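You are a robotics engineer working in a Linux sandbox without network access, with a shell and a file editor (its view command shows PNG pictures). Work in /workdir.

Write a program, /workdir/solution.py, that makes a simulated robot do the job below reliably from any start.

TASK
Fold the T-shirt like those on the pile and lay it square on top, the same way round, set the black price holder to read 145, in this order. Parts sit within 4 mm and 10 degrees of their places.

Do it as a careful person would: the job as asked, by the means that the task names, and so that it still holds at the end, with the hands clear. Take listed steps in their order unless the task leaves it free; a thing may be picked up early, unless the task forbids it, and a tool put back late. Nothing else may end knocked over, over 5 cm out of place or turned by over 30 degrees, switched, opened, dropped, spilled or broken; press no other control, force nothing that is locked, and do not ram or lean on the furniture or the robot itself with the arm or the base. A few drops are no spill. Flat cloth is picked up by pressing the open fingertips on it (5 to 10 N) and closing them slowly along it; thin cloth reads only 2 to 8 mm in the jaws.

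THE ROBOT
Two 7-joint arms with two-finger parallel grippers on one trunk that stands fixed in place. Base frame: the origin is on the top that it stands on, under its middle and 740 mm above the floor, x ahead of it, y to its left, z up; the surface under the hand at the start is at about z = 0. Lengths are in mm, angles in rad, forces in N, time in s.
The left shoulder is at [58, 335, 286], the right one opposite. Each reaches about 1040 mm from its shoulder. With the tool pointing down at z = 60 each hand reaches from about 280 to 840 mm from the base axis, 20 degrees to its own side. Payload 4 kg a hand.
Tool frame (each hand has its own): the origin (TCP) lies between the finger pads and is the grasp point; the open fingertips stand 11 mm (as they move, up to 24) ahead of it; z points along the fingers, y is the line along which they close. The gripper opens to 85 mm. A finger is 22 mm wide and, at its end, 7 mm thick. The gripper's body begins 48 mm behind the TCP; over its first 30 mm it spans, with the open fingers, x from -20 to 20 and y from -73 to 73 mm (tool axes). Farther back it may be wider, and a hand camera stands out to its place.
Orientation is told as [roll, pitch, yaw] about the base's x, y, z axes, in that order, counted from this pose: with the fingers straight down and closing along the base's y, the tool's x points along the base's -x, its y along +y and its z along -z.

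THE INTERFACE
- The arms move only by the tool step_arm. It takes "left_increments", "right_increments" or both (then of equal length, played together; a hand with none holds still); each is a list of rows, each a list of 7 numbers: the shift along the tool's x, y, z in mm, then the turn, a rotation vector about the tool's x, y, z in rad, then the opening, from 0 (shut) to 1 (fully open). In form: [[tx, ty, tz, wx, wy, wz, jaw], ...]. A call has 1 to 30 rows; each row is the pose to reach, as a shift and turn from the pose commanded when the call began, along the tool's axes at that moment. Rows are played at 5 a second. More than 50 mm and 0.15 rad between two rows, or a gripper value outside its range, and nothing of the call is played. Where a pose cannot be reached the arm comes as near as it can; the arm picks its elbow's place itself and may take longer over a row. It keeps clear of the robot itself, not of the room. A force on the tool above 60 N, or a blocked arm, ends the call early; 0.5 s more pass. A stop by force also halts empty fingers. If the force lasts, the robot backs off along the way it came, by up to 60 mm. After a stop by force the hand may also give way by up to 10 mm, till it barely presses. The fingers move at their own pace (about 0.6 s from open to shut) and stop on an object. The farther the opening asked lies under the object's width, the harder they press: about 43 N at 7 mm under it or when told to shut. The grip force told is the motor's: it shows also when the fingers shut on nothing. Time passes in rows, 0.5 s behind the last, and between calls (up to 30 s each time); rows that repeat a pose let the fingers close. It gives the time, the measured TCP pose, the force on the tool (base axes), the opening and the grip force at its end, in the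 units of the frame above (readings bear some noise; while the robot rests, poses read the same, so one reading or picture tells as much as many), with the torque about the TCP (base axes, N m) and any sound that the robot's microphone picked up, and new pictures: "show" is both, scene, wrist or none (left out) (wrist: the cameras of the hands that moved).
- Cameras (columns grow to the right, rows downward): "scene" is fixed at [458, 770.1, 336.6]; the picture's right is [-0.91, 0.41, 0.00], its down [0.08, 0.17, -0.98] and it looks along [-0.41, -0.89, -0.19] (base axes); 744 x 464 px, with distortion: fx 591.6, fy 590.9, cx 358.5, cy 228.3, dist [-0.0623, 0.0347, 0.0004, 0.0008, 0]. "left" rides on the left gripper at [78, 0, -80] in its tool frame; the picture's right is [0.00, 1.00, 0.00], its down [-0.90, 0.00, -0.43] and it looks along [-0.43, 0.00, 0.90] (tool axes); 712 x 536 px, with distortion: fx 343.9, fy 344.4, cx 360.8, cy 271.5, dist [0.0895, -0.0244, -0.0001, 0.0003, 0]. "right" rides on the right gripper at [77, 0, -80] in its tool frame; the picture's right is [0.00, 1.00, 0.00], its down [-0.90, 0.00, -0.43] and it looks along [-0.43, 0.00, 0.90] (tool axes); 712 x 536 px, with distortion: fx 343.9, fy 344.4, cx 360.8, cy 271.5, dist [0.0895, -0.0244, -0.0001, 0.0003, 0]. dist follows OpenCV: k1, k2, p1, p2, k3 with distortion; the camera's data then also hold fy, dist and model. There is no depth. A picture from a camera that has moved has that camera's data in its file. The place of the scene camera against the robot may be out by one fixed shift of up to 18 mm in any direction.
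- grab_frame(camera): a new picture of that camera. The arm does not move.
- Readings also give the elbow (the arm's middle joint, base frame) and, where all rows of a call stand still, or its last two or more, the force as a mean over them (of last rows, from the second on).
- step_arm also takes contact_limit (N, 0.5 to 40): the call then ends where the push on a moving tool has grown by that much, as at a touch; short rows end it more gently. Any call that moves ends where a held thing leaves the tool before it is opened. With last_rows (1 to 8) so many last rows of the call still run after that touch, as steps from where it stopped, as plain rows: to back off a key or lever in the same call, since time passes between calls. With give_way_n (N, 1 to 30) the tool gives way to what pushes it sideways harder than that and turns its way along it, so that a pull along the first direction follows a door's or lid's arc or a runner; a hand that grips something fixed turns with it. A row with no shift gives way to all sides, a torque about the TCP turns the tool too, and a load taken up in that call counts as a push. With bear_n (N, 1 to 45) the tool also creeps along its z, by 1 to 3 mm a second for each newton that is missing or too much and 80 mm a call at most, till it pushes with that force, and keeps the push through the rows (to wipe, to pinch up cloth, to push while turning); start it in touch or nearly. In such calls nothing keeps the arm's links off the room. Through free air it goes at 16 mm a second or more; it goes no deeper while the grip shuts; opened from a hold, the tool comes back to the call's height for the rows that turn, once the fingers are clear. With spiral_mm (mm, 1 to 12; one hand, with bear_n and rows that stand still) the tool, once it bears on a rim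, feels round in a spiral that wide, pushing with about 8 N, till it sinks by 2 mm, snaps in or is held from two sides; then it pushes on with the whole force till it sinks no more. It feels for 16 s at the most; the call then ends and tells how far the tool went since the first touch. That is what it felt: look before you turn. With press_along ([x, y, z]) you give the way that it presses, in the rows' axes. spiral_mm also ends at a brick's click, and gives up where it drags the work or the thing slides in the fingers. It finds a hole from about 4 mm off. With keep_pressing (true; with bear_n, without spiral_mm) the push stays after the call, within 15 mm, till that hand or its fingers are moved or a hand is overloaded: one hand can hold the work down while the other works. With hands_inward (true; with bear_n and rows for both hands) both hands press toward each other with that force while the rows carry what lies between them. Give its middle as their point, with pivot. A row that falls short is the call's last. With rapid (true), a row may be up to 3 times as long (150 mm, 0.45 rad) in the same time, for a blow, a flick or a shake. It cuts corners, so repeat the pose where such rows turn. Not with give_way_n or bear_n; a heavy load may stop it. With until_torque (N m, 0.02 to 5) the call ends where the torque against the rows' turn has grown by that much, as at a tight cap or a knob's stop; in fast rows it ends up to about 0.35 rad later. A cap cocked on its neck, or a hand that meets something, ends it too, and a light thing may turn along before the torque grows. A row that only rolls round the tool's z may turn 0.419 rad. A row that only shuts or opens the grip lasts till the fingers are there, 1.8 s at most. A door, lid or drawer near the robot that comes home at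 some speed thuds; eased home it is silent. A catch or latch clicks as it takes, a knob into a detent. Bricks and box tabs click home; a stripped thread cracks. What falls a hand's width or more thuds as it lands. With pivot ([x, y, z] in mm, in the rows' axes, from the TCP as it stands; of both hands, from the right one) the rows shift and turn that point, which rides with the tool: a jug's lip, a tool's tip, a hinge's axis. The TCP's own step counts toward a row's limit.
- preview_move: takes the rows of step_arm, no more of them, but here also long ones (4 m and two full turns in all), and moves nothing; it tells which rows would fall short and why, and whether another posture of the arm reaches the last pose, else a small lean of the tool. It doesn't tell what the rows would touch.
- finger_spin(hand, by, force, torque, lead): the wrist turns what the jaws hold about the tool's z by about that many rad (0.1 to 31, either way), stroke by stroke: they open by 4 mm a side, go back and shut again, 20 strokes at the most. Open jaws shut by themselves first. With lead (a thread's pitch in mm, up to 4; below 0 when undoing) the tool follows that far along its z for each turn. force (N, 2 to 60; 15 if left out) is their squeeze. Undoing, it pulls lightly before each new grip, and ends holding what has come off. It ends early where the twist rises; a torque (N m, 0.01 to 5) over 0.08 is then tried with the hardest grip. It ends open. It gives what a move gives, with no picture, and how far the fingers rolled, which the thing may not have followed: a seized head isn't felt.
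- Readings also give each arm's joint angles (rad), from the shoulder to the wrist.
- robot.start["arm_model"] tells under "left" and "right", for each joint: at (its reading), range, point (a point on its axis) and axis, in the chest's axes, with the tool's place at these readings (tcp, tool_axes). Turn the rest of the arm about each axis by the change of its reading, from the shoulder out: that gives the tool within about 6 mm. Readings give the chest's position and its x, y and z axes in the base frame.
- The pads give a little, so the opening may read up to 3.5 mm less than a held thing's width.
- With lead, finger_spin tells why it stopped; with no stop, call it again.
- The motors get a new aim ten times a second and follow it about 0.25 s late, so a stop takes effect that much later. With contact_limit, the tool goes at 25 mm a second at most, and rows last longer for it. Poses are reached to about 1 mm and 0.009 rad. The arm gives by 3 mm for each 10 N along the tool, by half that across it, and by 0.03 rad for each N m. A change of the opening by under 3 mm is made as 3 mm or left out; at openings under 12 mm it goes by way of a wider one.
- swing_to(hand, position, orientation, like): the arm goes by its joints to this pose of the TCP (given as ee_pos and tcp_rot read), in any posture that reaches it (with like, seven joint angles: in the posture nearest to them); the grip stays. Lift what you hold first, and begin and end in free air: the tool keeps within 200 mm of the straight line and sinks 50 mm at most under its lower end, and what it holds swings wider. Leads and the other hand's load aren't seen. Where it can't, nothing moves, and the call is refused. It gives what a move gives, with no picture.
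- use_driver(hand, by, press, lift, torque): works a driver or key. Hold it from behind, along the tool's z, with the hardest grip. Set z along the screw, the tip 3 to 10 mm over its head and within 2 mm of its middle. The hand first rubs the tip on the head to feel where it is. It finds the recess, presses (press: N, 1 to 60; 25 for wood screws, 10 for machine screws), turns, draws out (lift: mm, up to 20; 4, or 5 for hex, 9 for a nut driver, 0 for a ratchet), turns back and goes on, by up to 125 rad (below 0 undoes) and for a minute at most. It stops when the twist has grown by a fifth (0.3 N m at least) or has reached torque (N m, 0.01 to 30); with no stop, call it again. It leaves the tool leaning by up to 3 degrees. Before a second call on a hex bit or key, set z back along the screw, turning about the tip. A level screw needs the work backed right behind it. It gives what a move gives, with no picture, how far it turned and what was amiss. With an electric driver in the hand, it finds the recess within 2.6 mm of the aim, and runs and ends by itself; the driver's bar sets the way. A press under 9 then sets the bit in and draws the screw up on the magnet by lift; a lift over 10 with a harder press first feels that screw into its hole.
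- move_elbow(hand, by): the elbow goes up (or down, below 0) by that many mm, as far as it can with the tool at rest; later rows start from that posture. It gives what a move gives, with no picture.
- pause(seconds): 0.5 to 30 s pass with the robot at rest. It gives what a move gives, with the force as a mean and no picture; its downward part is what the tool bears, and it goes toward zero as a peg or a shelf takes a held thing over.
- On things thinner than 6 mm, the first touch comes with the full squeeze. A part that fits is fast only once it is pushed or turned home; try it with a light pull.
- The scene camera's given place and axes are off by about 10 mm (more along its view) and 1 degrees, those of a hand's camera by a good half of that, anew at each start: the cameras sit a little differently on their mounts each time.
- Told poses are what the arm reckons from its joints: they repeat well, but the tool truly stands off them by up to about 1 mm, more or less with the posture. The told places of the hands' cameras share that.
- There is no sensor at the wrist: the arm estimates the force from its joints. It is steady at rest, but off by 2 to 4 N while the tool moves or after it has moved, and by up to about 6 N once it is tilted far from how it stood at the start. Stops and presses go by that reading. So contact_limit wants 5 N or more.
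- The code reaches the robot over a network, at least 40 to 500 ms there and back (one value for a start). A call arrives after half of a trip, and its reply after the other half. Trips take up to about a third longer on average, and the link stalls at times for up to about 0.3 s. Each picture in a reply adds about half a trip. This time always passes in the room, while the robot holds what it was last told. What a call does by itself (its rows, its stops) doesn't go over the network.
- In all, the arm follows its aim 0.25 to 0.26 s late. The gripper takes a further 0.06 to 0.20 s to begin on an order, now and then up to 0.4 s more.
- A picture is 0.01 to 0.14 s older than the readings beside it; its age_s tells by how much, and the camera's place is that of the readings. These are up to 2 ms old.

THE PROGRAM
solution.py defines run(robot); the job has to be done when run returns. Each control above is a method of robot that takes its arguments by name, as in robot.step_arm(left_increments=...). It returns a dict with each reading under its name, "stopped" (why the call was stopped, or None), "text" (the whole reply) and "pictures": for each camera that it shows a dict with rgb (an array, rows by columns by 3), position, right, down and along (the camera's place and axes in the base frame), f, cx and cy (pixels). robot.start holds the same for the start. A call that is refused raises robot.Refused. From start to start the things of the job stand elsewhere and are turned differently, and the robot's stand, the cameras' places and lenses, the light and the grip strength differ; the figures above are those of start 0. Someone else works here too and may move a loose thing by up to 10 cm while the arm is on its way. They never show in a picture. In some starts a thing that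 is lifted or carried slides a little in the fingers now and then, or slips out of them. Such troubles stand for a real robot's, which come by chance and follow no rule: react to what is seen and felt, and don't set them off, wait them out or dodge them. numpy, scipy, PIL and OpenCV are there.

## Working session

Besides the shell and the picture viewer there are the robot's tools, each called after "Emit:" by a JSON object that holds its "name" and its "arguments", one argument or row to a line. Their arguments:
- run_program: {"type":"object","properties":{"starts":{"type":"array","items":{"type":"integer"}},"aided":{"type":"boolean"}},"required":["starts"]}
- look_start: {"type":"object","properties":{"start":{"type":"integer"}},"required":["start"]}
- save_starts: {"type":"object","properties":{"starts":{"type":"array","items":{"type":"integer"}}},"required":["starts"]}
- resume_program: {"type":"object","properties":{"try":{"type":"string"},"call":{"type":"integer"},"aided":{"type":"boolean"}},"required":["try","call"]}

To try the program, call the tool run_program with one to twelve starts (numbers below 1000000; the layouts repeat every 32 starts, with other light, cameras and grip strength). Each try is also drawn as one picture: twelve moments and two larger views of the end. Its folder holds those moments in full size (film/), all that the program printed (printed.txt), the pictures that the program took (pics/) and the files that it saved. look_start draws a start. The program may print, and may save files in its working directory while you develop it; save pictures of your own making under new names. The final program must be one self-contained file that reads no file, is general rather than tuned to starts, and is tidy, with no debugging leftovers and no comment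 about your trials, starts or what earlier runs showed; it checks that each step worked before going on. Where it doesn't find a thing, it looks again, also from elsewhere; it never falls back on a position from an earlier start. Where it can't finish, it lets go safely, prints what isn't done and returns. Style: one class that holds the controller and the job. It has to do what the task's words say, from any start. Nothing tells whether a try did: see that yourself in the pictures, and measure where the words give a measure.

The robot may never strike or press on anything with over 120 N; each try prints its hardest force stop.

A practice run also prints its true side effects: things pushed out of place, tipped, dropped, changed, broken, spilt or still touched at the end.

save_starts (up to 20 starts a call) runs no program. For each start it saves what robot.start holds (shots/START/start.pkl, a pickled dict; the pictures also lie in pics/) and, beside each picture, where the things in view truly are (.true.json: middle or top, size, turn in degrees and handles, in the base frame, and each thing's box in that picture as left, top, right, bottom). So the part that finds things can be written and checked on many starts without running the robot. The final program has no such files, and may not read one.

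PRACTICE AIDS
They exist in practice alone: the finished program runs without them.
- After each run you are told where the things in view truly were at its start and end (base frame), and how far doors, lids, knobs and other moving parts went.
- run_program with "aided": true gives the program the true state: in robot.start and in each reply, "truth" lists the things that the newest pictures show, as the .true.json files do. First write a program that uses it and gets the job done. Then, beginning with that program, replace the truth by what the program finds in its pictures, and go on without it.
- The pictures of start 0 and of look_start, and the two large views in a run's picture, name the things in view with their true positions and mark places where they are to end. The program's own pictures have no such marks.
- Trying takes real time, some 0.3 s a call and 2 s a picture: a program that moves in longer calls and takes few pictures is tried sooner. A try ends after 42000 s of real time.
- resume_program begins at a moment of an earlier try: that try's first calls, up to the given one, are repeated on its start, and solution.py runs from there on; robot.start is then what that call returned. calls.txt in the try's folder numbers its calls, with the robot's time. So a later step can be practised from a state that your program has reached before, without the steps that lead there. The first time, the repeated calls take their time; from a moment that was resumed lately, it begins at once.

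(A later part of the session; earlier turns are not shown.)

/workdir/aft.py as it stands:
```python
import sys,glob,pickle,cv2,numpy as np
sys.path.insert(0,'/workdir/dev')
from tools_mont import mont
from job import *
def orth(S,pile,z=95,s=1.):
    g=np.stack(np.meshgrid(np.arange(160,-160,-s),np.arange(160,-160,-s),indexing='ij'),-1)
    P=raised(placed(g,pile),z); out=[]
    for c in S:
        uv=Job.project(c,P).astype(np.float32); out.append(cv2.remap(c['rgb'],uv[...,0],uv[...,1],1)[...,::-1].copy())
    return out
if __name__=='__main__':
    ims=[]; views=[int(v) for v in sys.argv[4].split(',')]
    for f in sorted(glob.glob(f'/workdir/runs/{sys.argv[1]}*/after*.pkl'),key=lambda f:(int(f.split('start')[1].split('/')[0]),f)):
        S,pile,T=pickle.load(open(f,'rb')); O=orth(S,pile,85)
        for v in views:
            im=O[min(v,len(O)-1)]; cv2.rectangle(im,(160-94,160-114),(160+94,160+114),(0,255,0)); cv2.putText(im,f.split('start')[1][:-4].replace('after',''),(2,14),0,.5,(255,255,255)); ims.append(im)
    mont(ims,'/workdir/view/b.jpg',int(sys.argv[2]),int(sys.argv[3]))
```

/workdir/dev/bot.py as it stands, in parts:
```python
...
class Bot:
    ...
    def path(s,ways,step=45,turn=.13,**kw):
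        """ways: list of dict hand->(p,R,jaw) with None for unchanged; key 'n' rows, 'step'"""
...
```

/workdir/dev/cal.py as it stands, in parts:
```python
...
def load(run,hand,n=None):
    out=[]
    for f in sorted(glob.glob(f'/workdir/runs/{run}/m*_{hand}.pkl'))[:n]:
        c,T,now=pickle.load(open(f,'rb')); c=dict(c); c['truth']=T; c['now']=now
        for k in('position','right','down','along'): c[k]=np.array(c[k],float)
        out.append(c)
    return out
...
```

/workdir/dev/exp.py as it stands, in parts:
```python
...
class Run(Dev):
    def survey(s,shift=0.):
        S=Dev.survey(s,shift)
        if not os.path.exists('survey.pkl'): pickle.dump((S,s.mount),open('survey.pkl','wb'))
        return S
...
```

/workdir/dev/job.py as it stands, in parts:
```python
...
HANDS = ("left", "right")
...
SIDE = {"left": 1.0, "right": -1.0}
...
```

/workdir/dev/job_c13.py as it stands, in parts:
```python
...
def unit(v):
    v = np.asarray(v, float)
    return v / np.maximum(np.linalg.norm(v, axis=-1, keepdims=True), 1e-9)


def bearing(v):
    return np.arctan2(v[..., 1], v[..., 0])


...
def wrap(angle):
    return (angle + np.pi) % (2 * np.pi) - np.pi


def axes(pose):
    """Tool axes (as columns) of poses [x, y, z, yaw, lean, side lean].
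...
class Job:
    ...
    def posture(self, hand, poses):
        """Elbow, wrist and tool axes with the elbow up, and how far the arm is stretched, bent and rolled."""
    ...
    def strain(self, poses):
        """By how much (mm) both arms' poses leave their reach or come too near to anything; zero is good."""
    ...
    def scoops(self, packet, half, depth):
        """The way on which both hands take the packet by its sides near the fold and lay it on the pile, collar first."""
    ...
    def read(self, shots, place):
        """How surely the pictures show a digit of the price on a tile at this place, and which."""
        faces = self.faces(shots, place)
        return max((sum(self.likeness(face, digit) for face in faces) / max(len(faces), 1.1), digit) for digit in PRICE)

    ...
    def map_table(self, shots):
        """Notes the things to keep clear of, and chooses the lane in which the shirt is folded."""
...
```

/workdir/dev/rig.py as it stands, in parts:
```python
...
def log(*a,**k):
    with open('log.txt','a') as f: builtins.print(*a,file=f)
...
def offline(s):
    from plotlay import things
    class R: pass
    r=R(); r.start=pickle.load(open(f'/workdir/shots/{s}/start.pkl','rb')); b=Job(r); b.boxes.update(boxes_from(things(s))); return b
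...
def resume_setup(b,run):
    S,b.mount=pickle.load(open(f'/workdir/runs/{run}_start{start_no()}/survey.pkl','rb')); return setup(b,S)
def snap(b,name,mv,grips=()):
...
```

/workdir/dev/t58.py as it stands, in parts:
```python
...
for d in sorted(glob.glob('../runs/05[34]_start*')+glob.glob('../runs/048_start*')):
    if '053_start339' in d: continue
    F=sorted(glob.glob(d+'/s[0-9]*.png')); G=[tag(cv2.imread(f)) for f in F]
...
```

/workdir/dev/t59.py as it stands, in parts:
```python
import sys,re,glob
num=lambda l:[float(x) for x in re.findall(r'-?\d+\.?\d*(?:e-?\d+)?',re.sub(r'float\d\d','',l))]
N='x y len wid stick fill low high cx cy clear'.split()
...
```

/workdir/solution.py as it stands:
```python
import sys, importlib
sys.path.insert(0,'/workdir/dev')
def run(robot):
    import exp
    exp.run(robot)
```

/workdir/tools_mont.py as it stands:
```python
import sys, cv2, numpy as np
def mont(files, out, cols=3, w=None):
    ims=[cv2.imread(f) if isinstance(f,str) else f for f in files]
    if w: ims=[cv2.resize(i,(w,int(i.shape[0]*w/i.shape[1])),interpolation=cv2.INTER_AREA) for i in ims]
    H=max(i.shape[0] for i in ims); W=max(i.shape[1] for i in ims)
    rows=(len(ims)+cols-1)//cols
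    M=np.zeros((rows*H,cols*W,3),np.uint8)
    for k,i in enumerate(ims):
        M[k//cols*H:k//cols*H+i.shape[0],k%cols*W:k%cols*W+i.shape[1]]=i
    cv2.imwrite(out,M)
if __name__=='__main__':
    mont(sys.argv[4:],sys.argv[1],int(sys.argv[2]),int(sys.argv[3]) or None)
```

```bash
cd /workdir/dev; python3 - <<'E'
import re,glob,numpy as np
num=lambda l:[float(x) for x in re.findall(r'-?\d+\.?\d*(?:e-?\d+)?',l)]
R=[]
for d in sorted(glob.glob('../runs/055_start*')):
    for l in open(d+'/log.txt'):
        if l.startswith('ODD'): v=num(l); R.append([l[4]=='l']+v)
R=np.array(R); np.set_printoptions(suppress=True,linewidth=200,precision=2)
print(len(R),'j5<0',(R[:,6]<0).sum(),'|j4|>1.5',(abs(R[:,5])>1.5).sum(),'|j2|>1.5',(abs(R[:,3])>1.5).sum()); print(R[::12])
T=np.array([[float(x) for x in m] for m in re.findall(r't=([\d.]+) T=(\d+)',open('../runs/055_start398/log.txt').read())])
for a in range(0,17000,2400): s=T[(T[:,1]>=a)&(T[:,1]<a+2400)]; print(a,round((s[-1,1]-s[0,1])/(s[-1,0]-s[0,0]+1e-9),1),end='; ')
E
n=$(grep -n "^CYCLE" ../runs/055_start389/log.txt | tail -1 | cut -d: -f1); sed -n "$n,\$p" ../runs/055_start389/log.txt | grep -v grab | sed -E 's/F\[[^]]*\]//g' | cut -c1-290 | tail -32
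```

```text
148 j5<0 36 |j4|>1.5 32 |j2|>1.5 15
[[   1.      2.22   -0.3     1.6     1.57    0.3     1.57    1.35  394.33  231.37  355.9    -1.97   -0.     -0.    141.    417.9   689.1 ]
 [   1.      0.24    0.13    0.79    1.6    -0.1     1.45    0.55  388.55  479.98  329.7     0.      0.     -0.    118.9   323.    701.9 ]
 [   0.     -1.56   -0.36   -2.07    2.32   -0.61    0.77   -2.12  220.1  -120.76  103.6    -2.05   -0.03   -0.09   44.   -175.9   677.2 ]
 [   1.      0.29    0.14    0.84    1.6    -0.1     1.45    0.56  390.75  479.52  329.4    -0.     -0.      0.    123.1   319.1   702.  ]
 [   0.      0.49    0.12    0.76    1.22   -0.1     1.85    2.45  404.12 -373.5   451.5     2.2     0.02    0.    112.   -309.9   703.  ]
 [   1.     -0.94    1.12   -2.04    1.98   -2.5    -1.32    2.19  327.85  184.87  256.99   -0.26   -0.     -0.55  271.1   641.9   473.9 ]
 [   0.      0.56    0.77    0.71    2.3     1.09   -0.11   -2.08  463.3  -427.74    7.44   -0.91    0.45   -0.01  314.   -178.9   586.  ]
 [   1.      0.85    0.64   -0.26    1.37   -2.98   -1.16   -2.03  345.56 -116.07  166.1    -2.24   -0.     -0.    228.1   147.    625.1 ]
 [   0.      0.35    0.15    0.79    1.16   -0.11    1.88    1.5   401.83 -424.57  461.4     1.09   -0.      0.01  126.   -314.    701.  ]
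 [   1.      1.71    0.89    0.04    2.12   -1.29   -0.8     1.57  241.32 -161.79   26.66   -1.92    0.14    0.87   19.9     6.    551.9 ]
 [   1.      1.28    0.54    0.88    0.89   -0.53    1.79   -2.21  373.76  -98.57  399.67    1.57   -0.12    0.    129.9   119.    642.8 ]
 [   0.     -0.13    1.05   -0.95    1.55   -2.19   -1.05    2.37  544.82 -138.39   14.2     0.32    0.      0.    418.2  -384.    499.9 ]
 [   1.      1.33    0.54    0.99    0.93   -0.57    1.79   -2.16  374.1   -90.07  399.68    1.57   -0.12   -0.    119.9   116.2   643.  ]]
0 17.6; 2400 20.2; 4800 11.2; 7200 15.2; 9600 15.7; 12000 7.1; 14400 10.4; 16800 12.1; [325] step t=920.6 T=12093 l[434,55,269][-0.46,-0.25,0.0]g85.2 r[390,-480,330][-0.0,-0.0,0.0]g85.2  
[327] step t=924.0 T=12096 l[345,24,268][-2.03,-0.25,-0.0]g85.2 r[390,-480,330][-0.0,-0.0,0.0]g85.2  
PILE (array([374.39,  83.88,   2.68]), array([374.39,  83.88,   2.68]), np.float32(0.8534758), 3)
[329] step t=936.5 T=12112 l[346,-55,162][1.12,-0.11,0.48]g66.5 r[383,-398,189][0.11,0.0,0.48]g66.5  
[330] step t=941.8 T=12116 l[346,-116,80][3.54,-0.0,0.85]g51.2 r[377,-336,79][0.2,0.0,0.85]g51.2  
ODD left [0.846, 0.675, 0.0, 2.393, -2.798, 0.78, -1.6] [ 347.08 -115.18   80.66   -2.74   -0.      0.85] [238.0, 136.9, 613.9]
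[331] swin t=943.7 T=12117 l[347,-115,81][-2.74,-0.0,0.85]g51.2  
ODD left [1.855, 0.853, 0.841, 2.361, -3.054, 0.572, -2.433] [ 346.19 -115.45   77.16   -2.24    0.      0.85] [-23.0, 21.1, 559.0]
[332] step t=945.6 T=12119 l[346,-115,77][-2.24,0.0,0.85]g51.2 r[377,-336,75][0.2,0.0,0.85]g51.2  left hand out of reach, approached as far as the arm can: row 5 (row 5: the arm would meet the robot's body; short by 2.0 mm and 0.122 rad)
ODD left [1.855, 0.855, 0.841, 2.363, -3.056, 0.574, -2.431] [ 346.29 -115.15   76.86   -2.24    0.      0.85] [-23.1, 20.0, 557.9]
[333] step t=946.4 T=12120 l[346,-115,77][-2.24,0.0,0.85]g51.2  left hand out of reach, approached as far as the arm can: row 1 (row 1: the arm would meet the robot's body; short by 3.0 mm and 0.122 rad)
ODD left [1.855, 0.855, 0.84, 2.363, -3.056, 0.574, -2.431] [ 346.27 -115.18   76.86   -2.24    0.      0.85] [-23.1, 20.0, 557.9]
[334] step t=949.7 T=12123 r[377,-334,22][0.2,-0.01,0.85]g51.2 stopped in row 14 (right hand): the force on the tool changed by as much as was asked; the commanded pose now lies on the row's line, as far along as the tool got stopped in row 14 (right hand): the force on the tool changed by
ODD left [1.855, 0.855, 0.84, 2.363, -3.056, 0.574, -2.431] [ 346.27 -115.18   76.86   -2.24    0.      0.85] [-23.1, 20.0, 557.9]
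[335] step t=950.5 T=12123 l[346,-115,77][-2.24,0.0,0.85]g51.2 r[377,-335,22][0.2,-0.01,0.85]g51.2  
ODD left [1.855, 0.855, 0.84, 2.363, -3.056, 0.574, -2.431] [ 346.27 -115.28   76.86   -2.24    0.      0.85] [-23.1, 20.0, 557.9]
[336] step t=951.6 T=12124 l[346,-115,77][-2.24,0.0,0.85]g51.2 r[377,-334,22][0.2,-0.01,0.85]g51.2  left hand out of reach, approached as far as the arm can: row 1 (row 1: the arm would meet the robot's body; short by 3.0 mm and 0.122 rad)
ODD left [1.855, 0.855, 0.84, 2.363, -3.056, 0.574, -2.431] [ 346.27 -115.28   76.86   -2.24    0.      0.85] [-23.1, 20.0, 557.9]
[337] step t=952.8 T=12125 l[346,-115,77][-2.24,0.0,0.85]g0.0 r[376,-333,22][0.2,-0.01,0.85]g0.0  
GAPS [0.0, 0.0]
ODD left [1.855, 0.855, 0.84, 2.363, -3.056, 0.574, -2.431] [ 346.27 -115.28   76.76   -2.24    0.      0.85] [-23.1, 20.0, 557.9]
[338] step t=954.0 T=12126 l[346,-115,77][-2.24,0.0,0.85]g51.7 r[376,-333,22][0.2,-0.01,0.85]g50.8  
ODD left [1.855, 0.855, 0.84, 2.363, -3.056, 0.574, -2.431] [ 346.27 -115.28   76.76   -2.24    0.      0.85] [-23.1, 20.0, 557.9]
[339] step t=954.8 T=12127 l[346,-115,77][-2.24,0.0,0.85]g51.7 r[376,-332,22][0.2,-0.01,0.85]g50.8  left hand out of reach, approached as far as the arm can: row 1 (row 1: the arm would meet the robot's body; short by 3.0 mm and 0.122 rad)
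ODD left [1.855, 0.855, 0.84, 2.363, -3.056, 0.574, -2.431] [ 346.27 -115.28   76.76   -2.24    0.      0.85] [-23.1, 20.0, 557.9]
[340] step t=956.4 T=12129 l[346,-115,77][-2.24,0.0,0.85]g0.0 r[376,-332,22][0.2,-0.01,0.85]g0.0  
GAPS [0.0, 0.0]
ODD left [1.855, 0.855, 0.84, 2.363, -3.056, 0.574, -2.431] [ 346.27 -115.28   76.76   -2.24    0.      0.85] [-23.1, 20.0, 557.9]
[341] step t=957.5 T=12130 l[346,-115,77][-2.24,0.0,0.85]g34.0 r[376,-332,22][0.2,-0.01,0.85]g34.0  
ODD left [0.852, 0.635, -0.257, 1.372, -2.976, -1.157, -2.028] [ 345.56 -116.07  166.1    -2.24   -0.     -0.  ] [228.1, 147.0, 625.1]
[342] step t=960.8 T=12132 l[346,-116,166][-2.24,-0.0,-0.0]g34.0 r[376,-333,112][0.2,0.0,-0.0]g34.0  
LATE
```

```bash
cd /workdir/dev; cat > t60.py <<'E'
from rig import *
import glob,re
job.note=lambda *a:None
num=lambda l:[float(x) for x in re.findall(r'-?\d+\.?\d*(?:e-?\d+)?',re.sub(r'float\d\d','',l))]
def j5(b,h,p):
    e,w,T,_,bend,roll=b.posture(h,p); u,f=unit(e-b.shoulder[h]),unit(w-e); n=unit(np.cross(u,f))
    return SIDE[h]*np.arctan2(T[:,2]@n,T[:,2]@np.cross(n,f)),bend,roll,p[3]-bearing(w-b.shoulder[h])
C=pickle.load(open('scoop_cases.pkl','rb')) if os.path.exists('scoop_cases.pkl') else []
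if not C:
  for d in sorted(glob.glob('../runs/05[35]_start*')):
    if '053_start339' in d: continue
    b=offline(1); b.boxes={k:v for k,v in b.boxes.items() if k in('foot','pole')}; b.map_table(pickle.load(open(d+'/survey.pkl','rb'))[0])
    for l in open(d+'/log.txt'):
        if l.startswith('PACKET'): v=num(l); C.append((d[-3:],{k:getattr(b,k) for k in('boxes','pile','ahead','wall')},np.array(v[:3]),np.array(v[3:5])))
  pickle.dump(C,open('scoop_cases.pkl','wb'))
b=offline(1)
for n,st,p,half in C:
    b.__dict__.update(st); W=b.scoops(p,half,27); P={h:np.array([w[h] for w in W]) for h in HANDS}; o=[]
    for h in HANDS:
        J=np.array([j5(b,h,q) for q in P[h]]); z=axes(P[h][2])[:,2]; side=-SIDE[h]*b.ahead; toe=side*wrap(bearing(z)-p[2])+np.pi/2
        o.append(f"{h[0]} toe{toe:+.1f} tilt{np.hypot(*P[h][2,4:]):.2f} j5 {J[2,0]:+.1f},{J[9,0]:+.1f} bend{J[:,1].min():.2f} roll{J[2,2]:+.1f},{J[9,2]:+.1f} ab{J[2,3]:+.1f},{J[9,3]:+.1f}")
    print(n,*o,round(b.strain(P).max()))
E
python3 t60.py
```

```text
322 l toe+0.5 tilt0.55 j5 -0.8,-1.0 bend0.66 roll-0.5,-1.0 ab+0.1,-0.1 r toe+0.0 tilt0.85 j5 -1.0,-1.1 bend0.87 roll+1.5,+1.0 ab+0.6,+0.1 6
324 l toe+0.8 tilt0.70 j5 -0.9,-0.5 bend0.94 roll-0.7,-1.1 ab-0.0,-0.8 r toe+0.4 tilt0.85 j5 -0.5,-1.5 bend0.80 roll+1.4,+1.3 ab+0.9,-0.1 6
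324 l toe+0.8 tilt0.70 j5 -1.0,-0.5 bend0.89 roll-0.8,-1.1 ab-0.0,-0.8 r toe+0.2 tilt0.70 j5 -0.7,-1.7 bend0.51 roll+1.4,+1.2 ab+0.8,-0.4 19
325 l toe+0.1 tilt0.55 j5 -1.4,-0.6 bend0.42 roll-0.6,-0.8 ab+0.7,-0.4 r toe+0.5 tilt0.85 j5 -0.6,-1.5 bend0.72 roll+1.4,+1.2 ab+0.9,-0.2 8
326 l toe+0.1 tilt0.70 j5 -1.8,-0.6 bend0.54 roll-1.1,-1.0 ab+0.7,-0.6 r toe+0.4 tilt0.85 j5 -0.6,-1.9 bend0.46 roll+1.4,+1.4 ab+0.9,-0.5 6
327 l toe+0.5 tilt0.70 j5 -1.3,-0.8 bend0.69 roll-0.9,-1.1 ab+0.3,-0.4 r toe+0.3 tilt0.85 j5 -0.6,-1.0 bend1.01 roll+1.4,+0.9 ab+0.9,+0.2 6
327 l toe+0.3 tilt0.85 j5 -1.4,-1.0 bend0.84 roll-1.0,-1.2 ab+0.2,-0.3 r toe+0.5 tilt0.70 j5 -0.5,-0.7 bend0.99 roll+1.3,+0.7 ab+0.9,+0.3 6
330 l toe+0.8 tilt0.85 j5 -1.0,-0.4 bend1.05 roll-1.0,-1.2 ab-0.2,-1.0 r toe+0.1 tilt0.85 j5 -0.9,-2.0 bend0.42 roll+1.5,+1.4 ab+0.6,-0.6 6
333 l toe+0.4 tilt0.70 j5 -1.2,-0.7 bend0.73 roll-0.8,-1.1 ab+0.2,-0.5 r toe+0.2 tilt0.85 j5 -0.7,-1.4 bend0.82 roll+1.4,+1.1 ab+0.7,-0.2 7
336 l toe+0.2 tilt0.85 j5 -1.8,-1.1 bend0.73 roll-1.2,-1.3 ab+0.5,-0.3 r toe+0.0 tilt0.85 j5 -0.9,-1.3 bend0.88 roll+1.4,+0.9 ab+0.6,-0.2 6
341 l toe-0.3 tilt0.85 j5 -1.7,-1.2 bend0.58 roll-1.3,-0.2 ab+0.3,+0.8 r toe+0.0 tilt0.85 j5 -1.1,-0.1 bend0.75 roll+1.8,+1.5 ab+0.6,+1.4 10
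341 l toe-0.3 tilt0.85 j5 -1.3,-1.3 bend0.58 roll-0.8,-0.2 ab+0.3,+0.8 r toe+0.0 tilt0.85 j5 -0.8,-0.1 bend1.21 roll+1.1,+1.5 ab+0.5,+1.4 8
343 l toe+0.4 tilt0.70 j5 -1.2,-0.7 bend0.74 roll-0.8,-1.0 ab+0.3,-0.5 r toe+0.3 tilt0.85 j5 -0.7,-1.3 bend0.90 roll+1.4,+1.0 ab+0.8,-0.1 6
343 l toe+0.1 tilt0.85 j5 -2.0,-1.0 bend0.70 roll-1.3,-1.2 ab+0.6,-0.3 r toe+0.6 tilt0.85 j5 -0.5,-1.0 bend1.10 roll+1.4,+0.9 ab+1.0,+0.2 8
347 l toe+0.4 tilt0.85 j5 -1.4,-0.9 bend0.84 roll-1.0,-1.2 ab+0.2,-0.4 r toe+0.6 tilt0.85 j5 -0.4,-0.8 bend1.23 roll+1.3,+0.9 ab+1.0,+0.4 6
347 l toe+0.4 tilt0.85 j5 -1.3,-0.9 bend0.90 roll-1.0,-1.2 ab+0.1,-0.4 r toe+0.4 tilt0.55 j5 -0.7,-0.7 bend0.68 roll+1.3,+0.6 ab+0.7,+0.1 6
347 l toe+0.6 tilt0.70 j5 -1.1,-0.7 bend0.77 roll-0.8,-1.0 ab+0.2,-0.5 r toe+0.2 tilt0.85 j5 -0.7,-1.1 bend1.02 roll+1.3,+0.9 ab+0.8,+0.1 6
384 l toe-0.2 tilt0.85 j5 -1.3,-1.2 bend0.61 roll-0.9,-0.1 ab+0.2,+0.8 r toe+0.0 tilt0.85 j5 -1.0,-0.2 bend1.01 roll+1.2,+1.4 ab+0.4,+1.3 20
384 l toe-0.0 tilt0.85 j5 -2.2,-1.3 bend0.40 roll-1.5,-0.1 ab+0.6,+1.0 r toe+0.0 tilt0.85 j5 -1.1,-0.2 bend0.74 roll+1.8,+1.4 ab+0.7,+1.2 6
387 l toe-0.0 tilt0.85 j5 -2.4,-1.4 bend0.45 roll-1.7,-0.2 ab+0.8,+1.0 r toe+0.0 tilt0.85 j5 -1.0,-0.2 bend0.78 roll+1.7,+1.4 ab+0.6,+1.3 13
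389 l toe-0.3 tilt0.55 j5 -2.1,-0.8 bend0.19 roll-0.8,-0.7 ab+1.2,-0.1 r toe+0.3 tilt0.85 j5 -0.7,-1.9 bend0.49 roll+1.3,+1.4 ab+0.8,-0.5 12
389 l toe-0.4 tilt0.85 j5 -2.9,-1.1 bend0.17 roll+1.6,+2.1 ab+4.4,+3.0 r toe+0.3 tilt0.85 j5 -0.7,-1.9 bend0.48 roll+1.3,+1.4 ab+0.8,-0.5 17
393 l toe+0.6 tilt0.85 j5 -1.1,-0.9 bend0.97 roll-0.8,-1.1 ab+0.0,-0.4 r toe+0.1 tilt0.85 j5 -0.8,-1.0 bend1.01 roll+1.4,+0.8 ab+0.7,+0.2 6
396 l toe-0.0 tilt0.55 j5 -2.0,-0.8 bend0.19 roll-0.8,-0.9 ab+1.2,-0.2 r toe+0.5 tilt0.85 j5 -0.3,-1.3 bend0.88 roll+1.3,+1.3 ab+1.1,+0.0 13
401 l toe+0.5 tilt0.70 j5 -1.1,-1.0 bend0.80 roll-0.7,-1.2 ab+0.2,-0.3 r toe+0.1 tilt0.85 j5 -0.8,-1.0 bend1.00 roll+1.4,+0.8 ab+0.7,+0.1 6
403 l toe+0.0 tilt0.85 j5 -1.8,-1.4 bend0.66 roll-1.1,-1.3 ab+0.6,+0.0 r toe-0.5 tilt0.85 j5 -1.4,-2.1 bend0.57 roll-1.3,-1.8 ab-2.8,-3.8 12
412 l toe+0.3 tilt0.85 j5 -1.4,-1.0 bend0.85 roll-1.0,-1.2 ab+0.2,-0.3 r toe+0.3 tilt0.85 j5 -0.7,-1.0 bend1.02 roll+1.4,+0.8 ab+0.7,+0.2 7
414 l toe+0.3 tilt0.85 j5 -1.4,-1.0 bend0.84 roll-1.0,-1.3 ab+0.2,-0.4 r toe+0.5 tilt0.85 j5 -0.6,-0.9 bend1.14 roll+1.3,+0.9 ab+0.9,+0.3 6
415 l toe+0.1 tilt0.85 j5 -1.9,-0.8 bend0.71 roll-1.2,-1.1 ab+0.5,-0.5 r toe+0.3 tilt0.85 j5 -0.6,-1.5 bend0.70 roll+1.3,+1.1 ab+0.8,-0.3 7
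```

```bash
cd /workdir; python3 aft.py 055 4 400 1 2>&1 | tail -3; grep -h VERDICT runs/055_start*/log.txt | sed -E 's/.*(neck.*top [0-9.]*).*/\1/' | tr '\n' ';'
```

```text
neck [100.0, -26.0] 74.0 top 115.0;neck [109.0, 32.0] 70.0 top 112.0;neck [106.0, -1.0] 70.0 top 120.0;neck [103.0, -5.0] 70.0 top 119.0;neck [102.0, 11.0] 70.0 top 115.0;neck [104.0, 20.0] 70.0 top 112.0;neck [103.0, 9.0] 70.0 top 115.0;neck [106.0, 3.0] 70.0 top 114.0;neck [97.0, 30.0] 70.0 top 112.0;neck [109.0, 6.0] 70.0 top 118.0;
```

View /workdir/view/b.jpg

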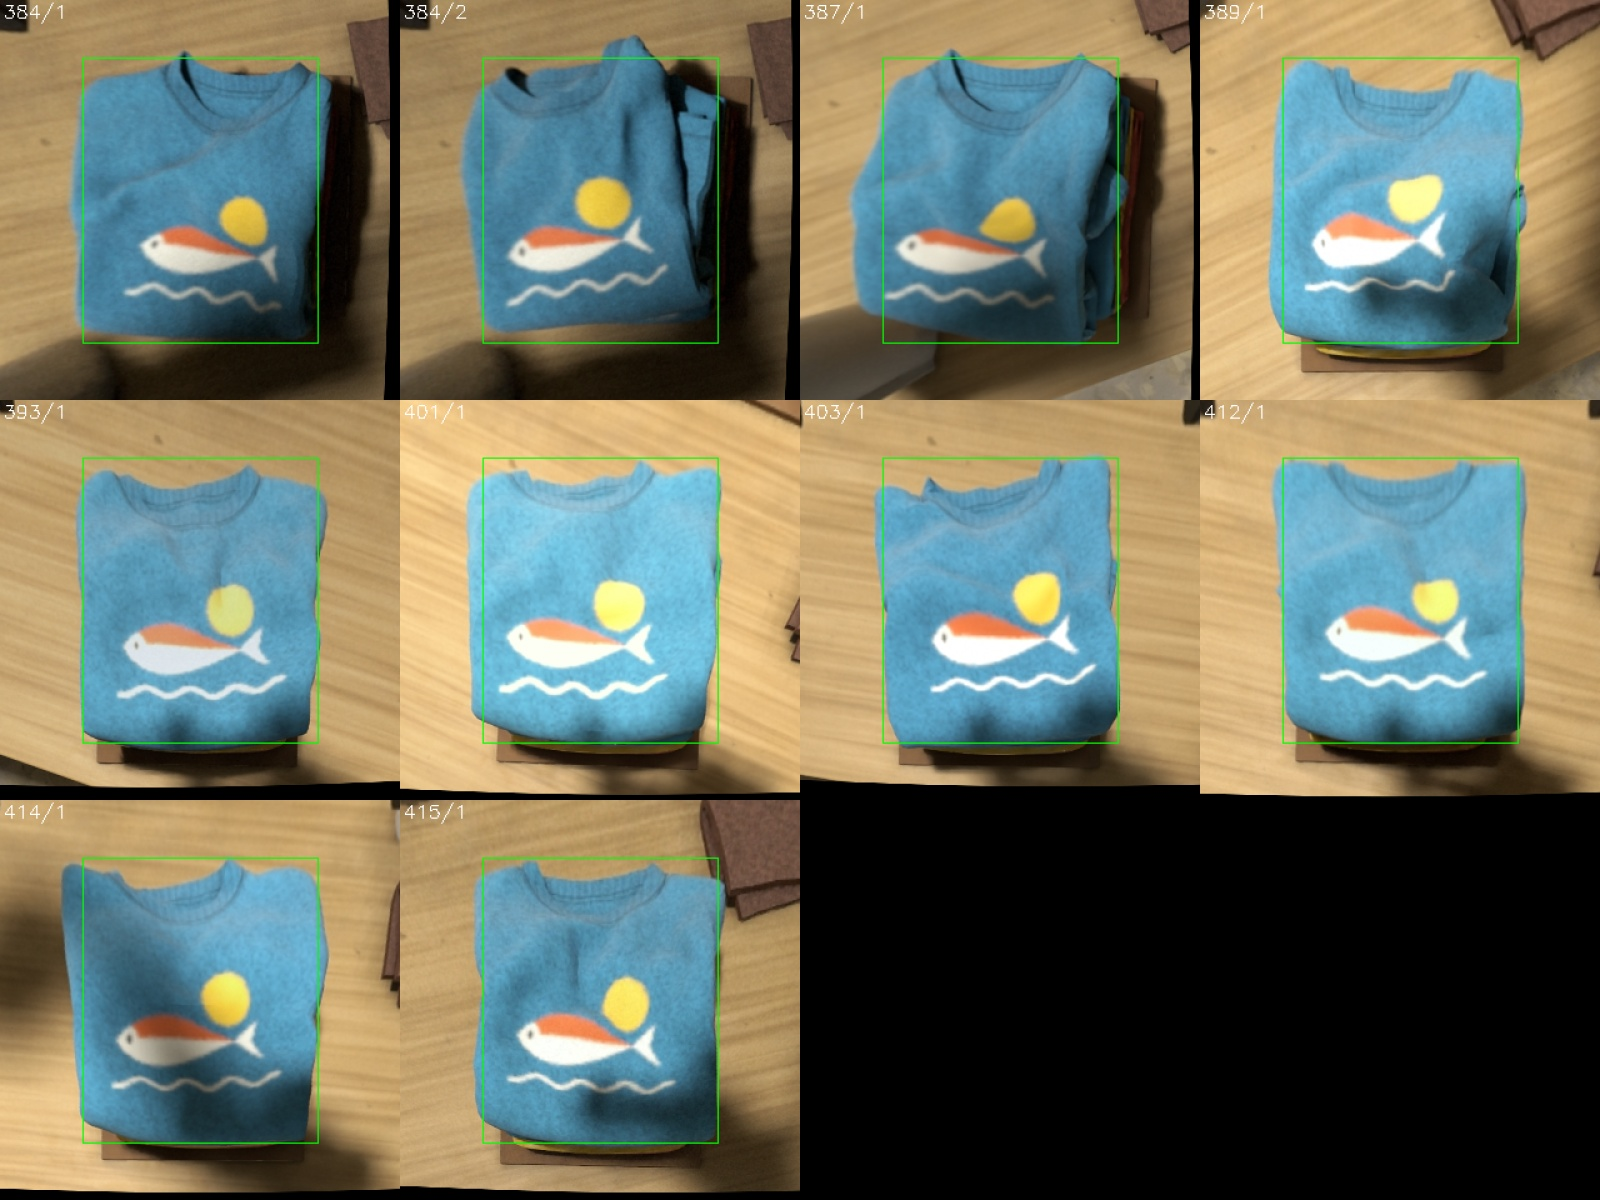

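```bash
cd /workdir; wc dev/job.py; ls runs | tail -15; cat dev/build.py
```

```text
 1591 11472 91282 dev/job.py
054_start361
054_start362
054_start373
055_start384
055_start387
055_start389
055_start393
055_start396
055_start398
055_start401
055_start403
055_start408
055_start412
055_start414
055_start415
"""job.py without its development hooks -> solution.py"""
import re,sys
s=open('/workdir/dev/job.py').read()
s=s.replace('def note(*a):\n    pass\n\n\n','')
s=re.sub(r'\n *note\(.*','',s)
assert 'note(' not in s
compile(s,'solution.py','exec'); open(sys.argv[1] if len(sys.argv)>1 else '/workdir/solution.py','w').write(s)
```

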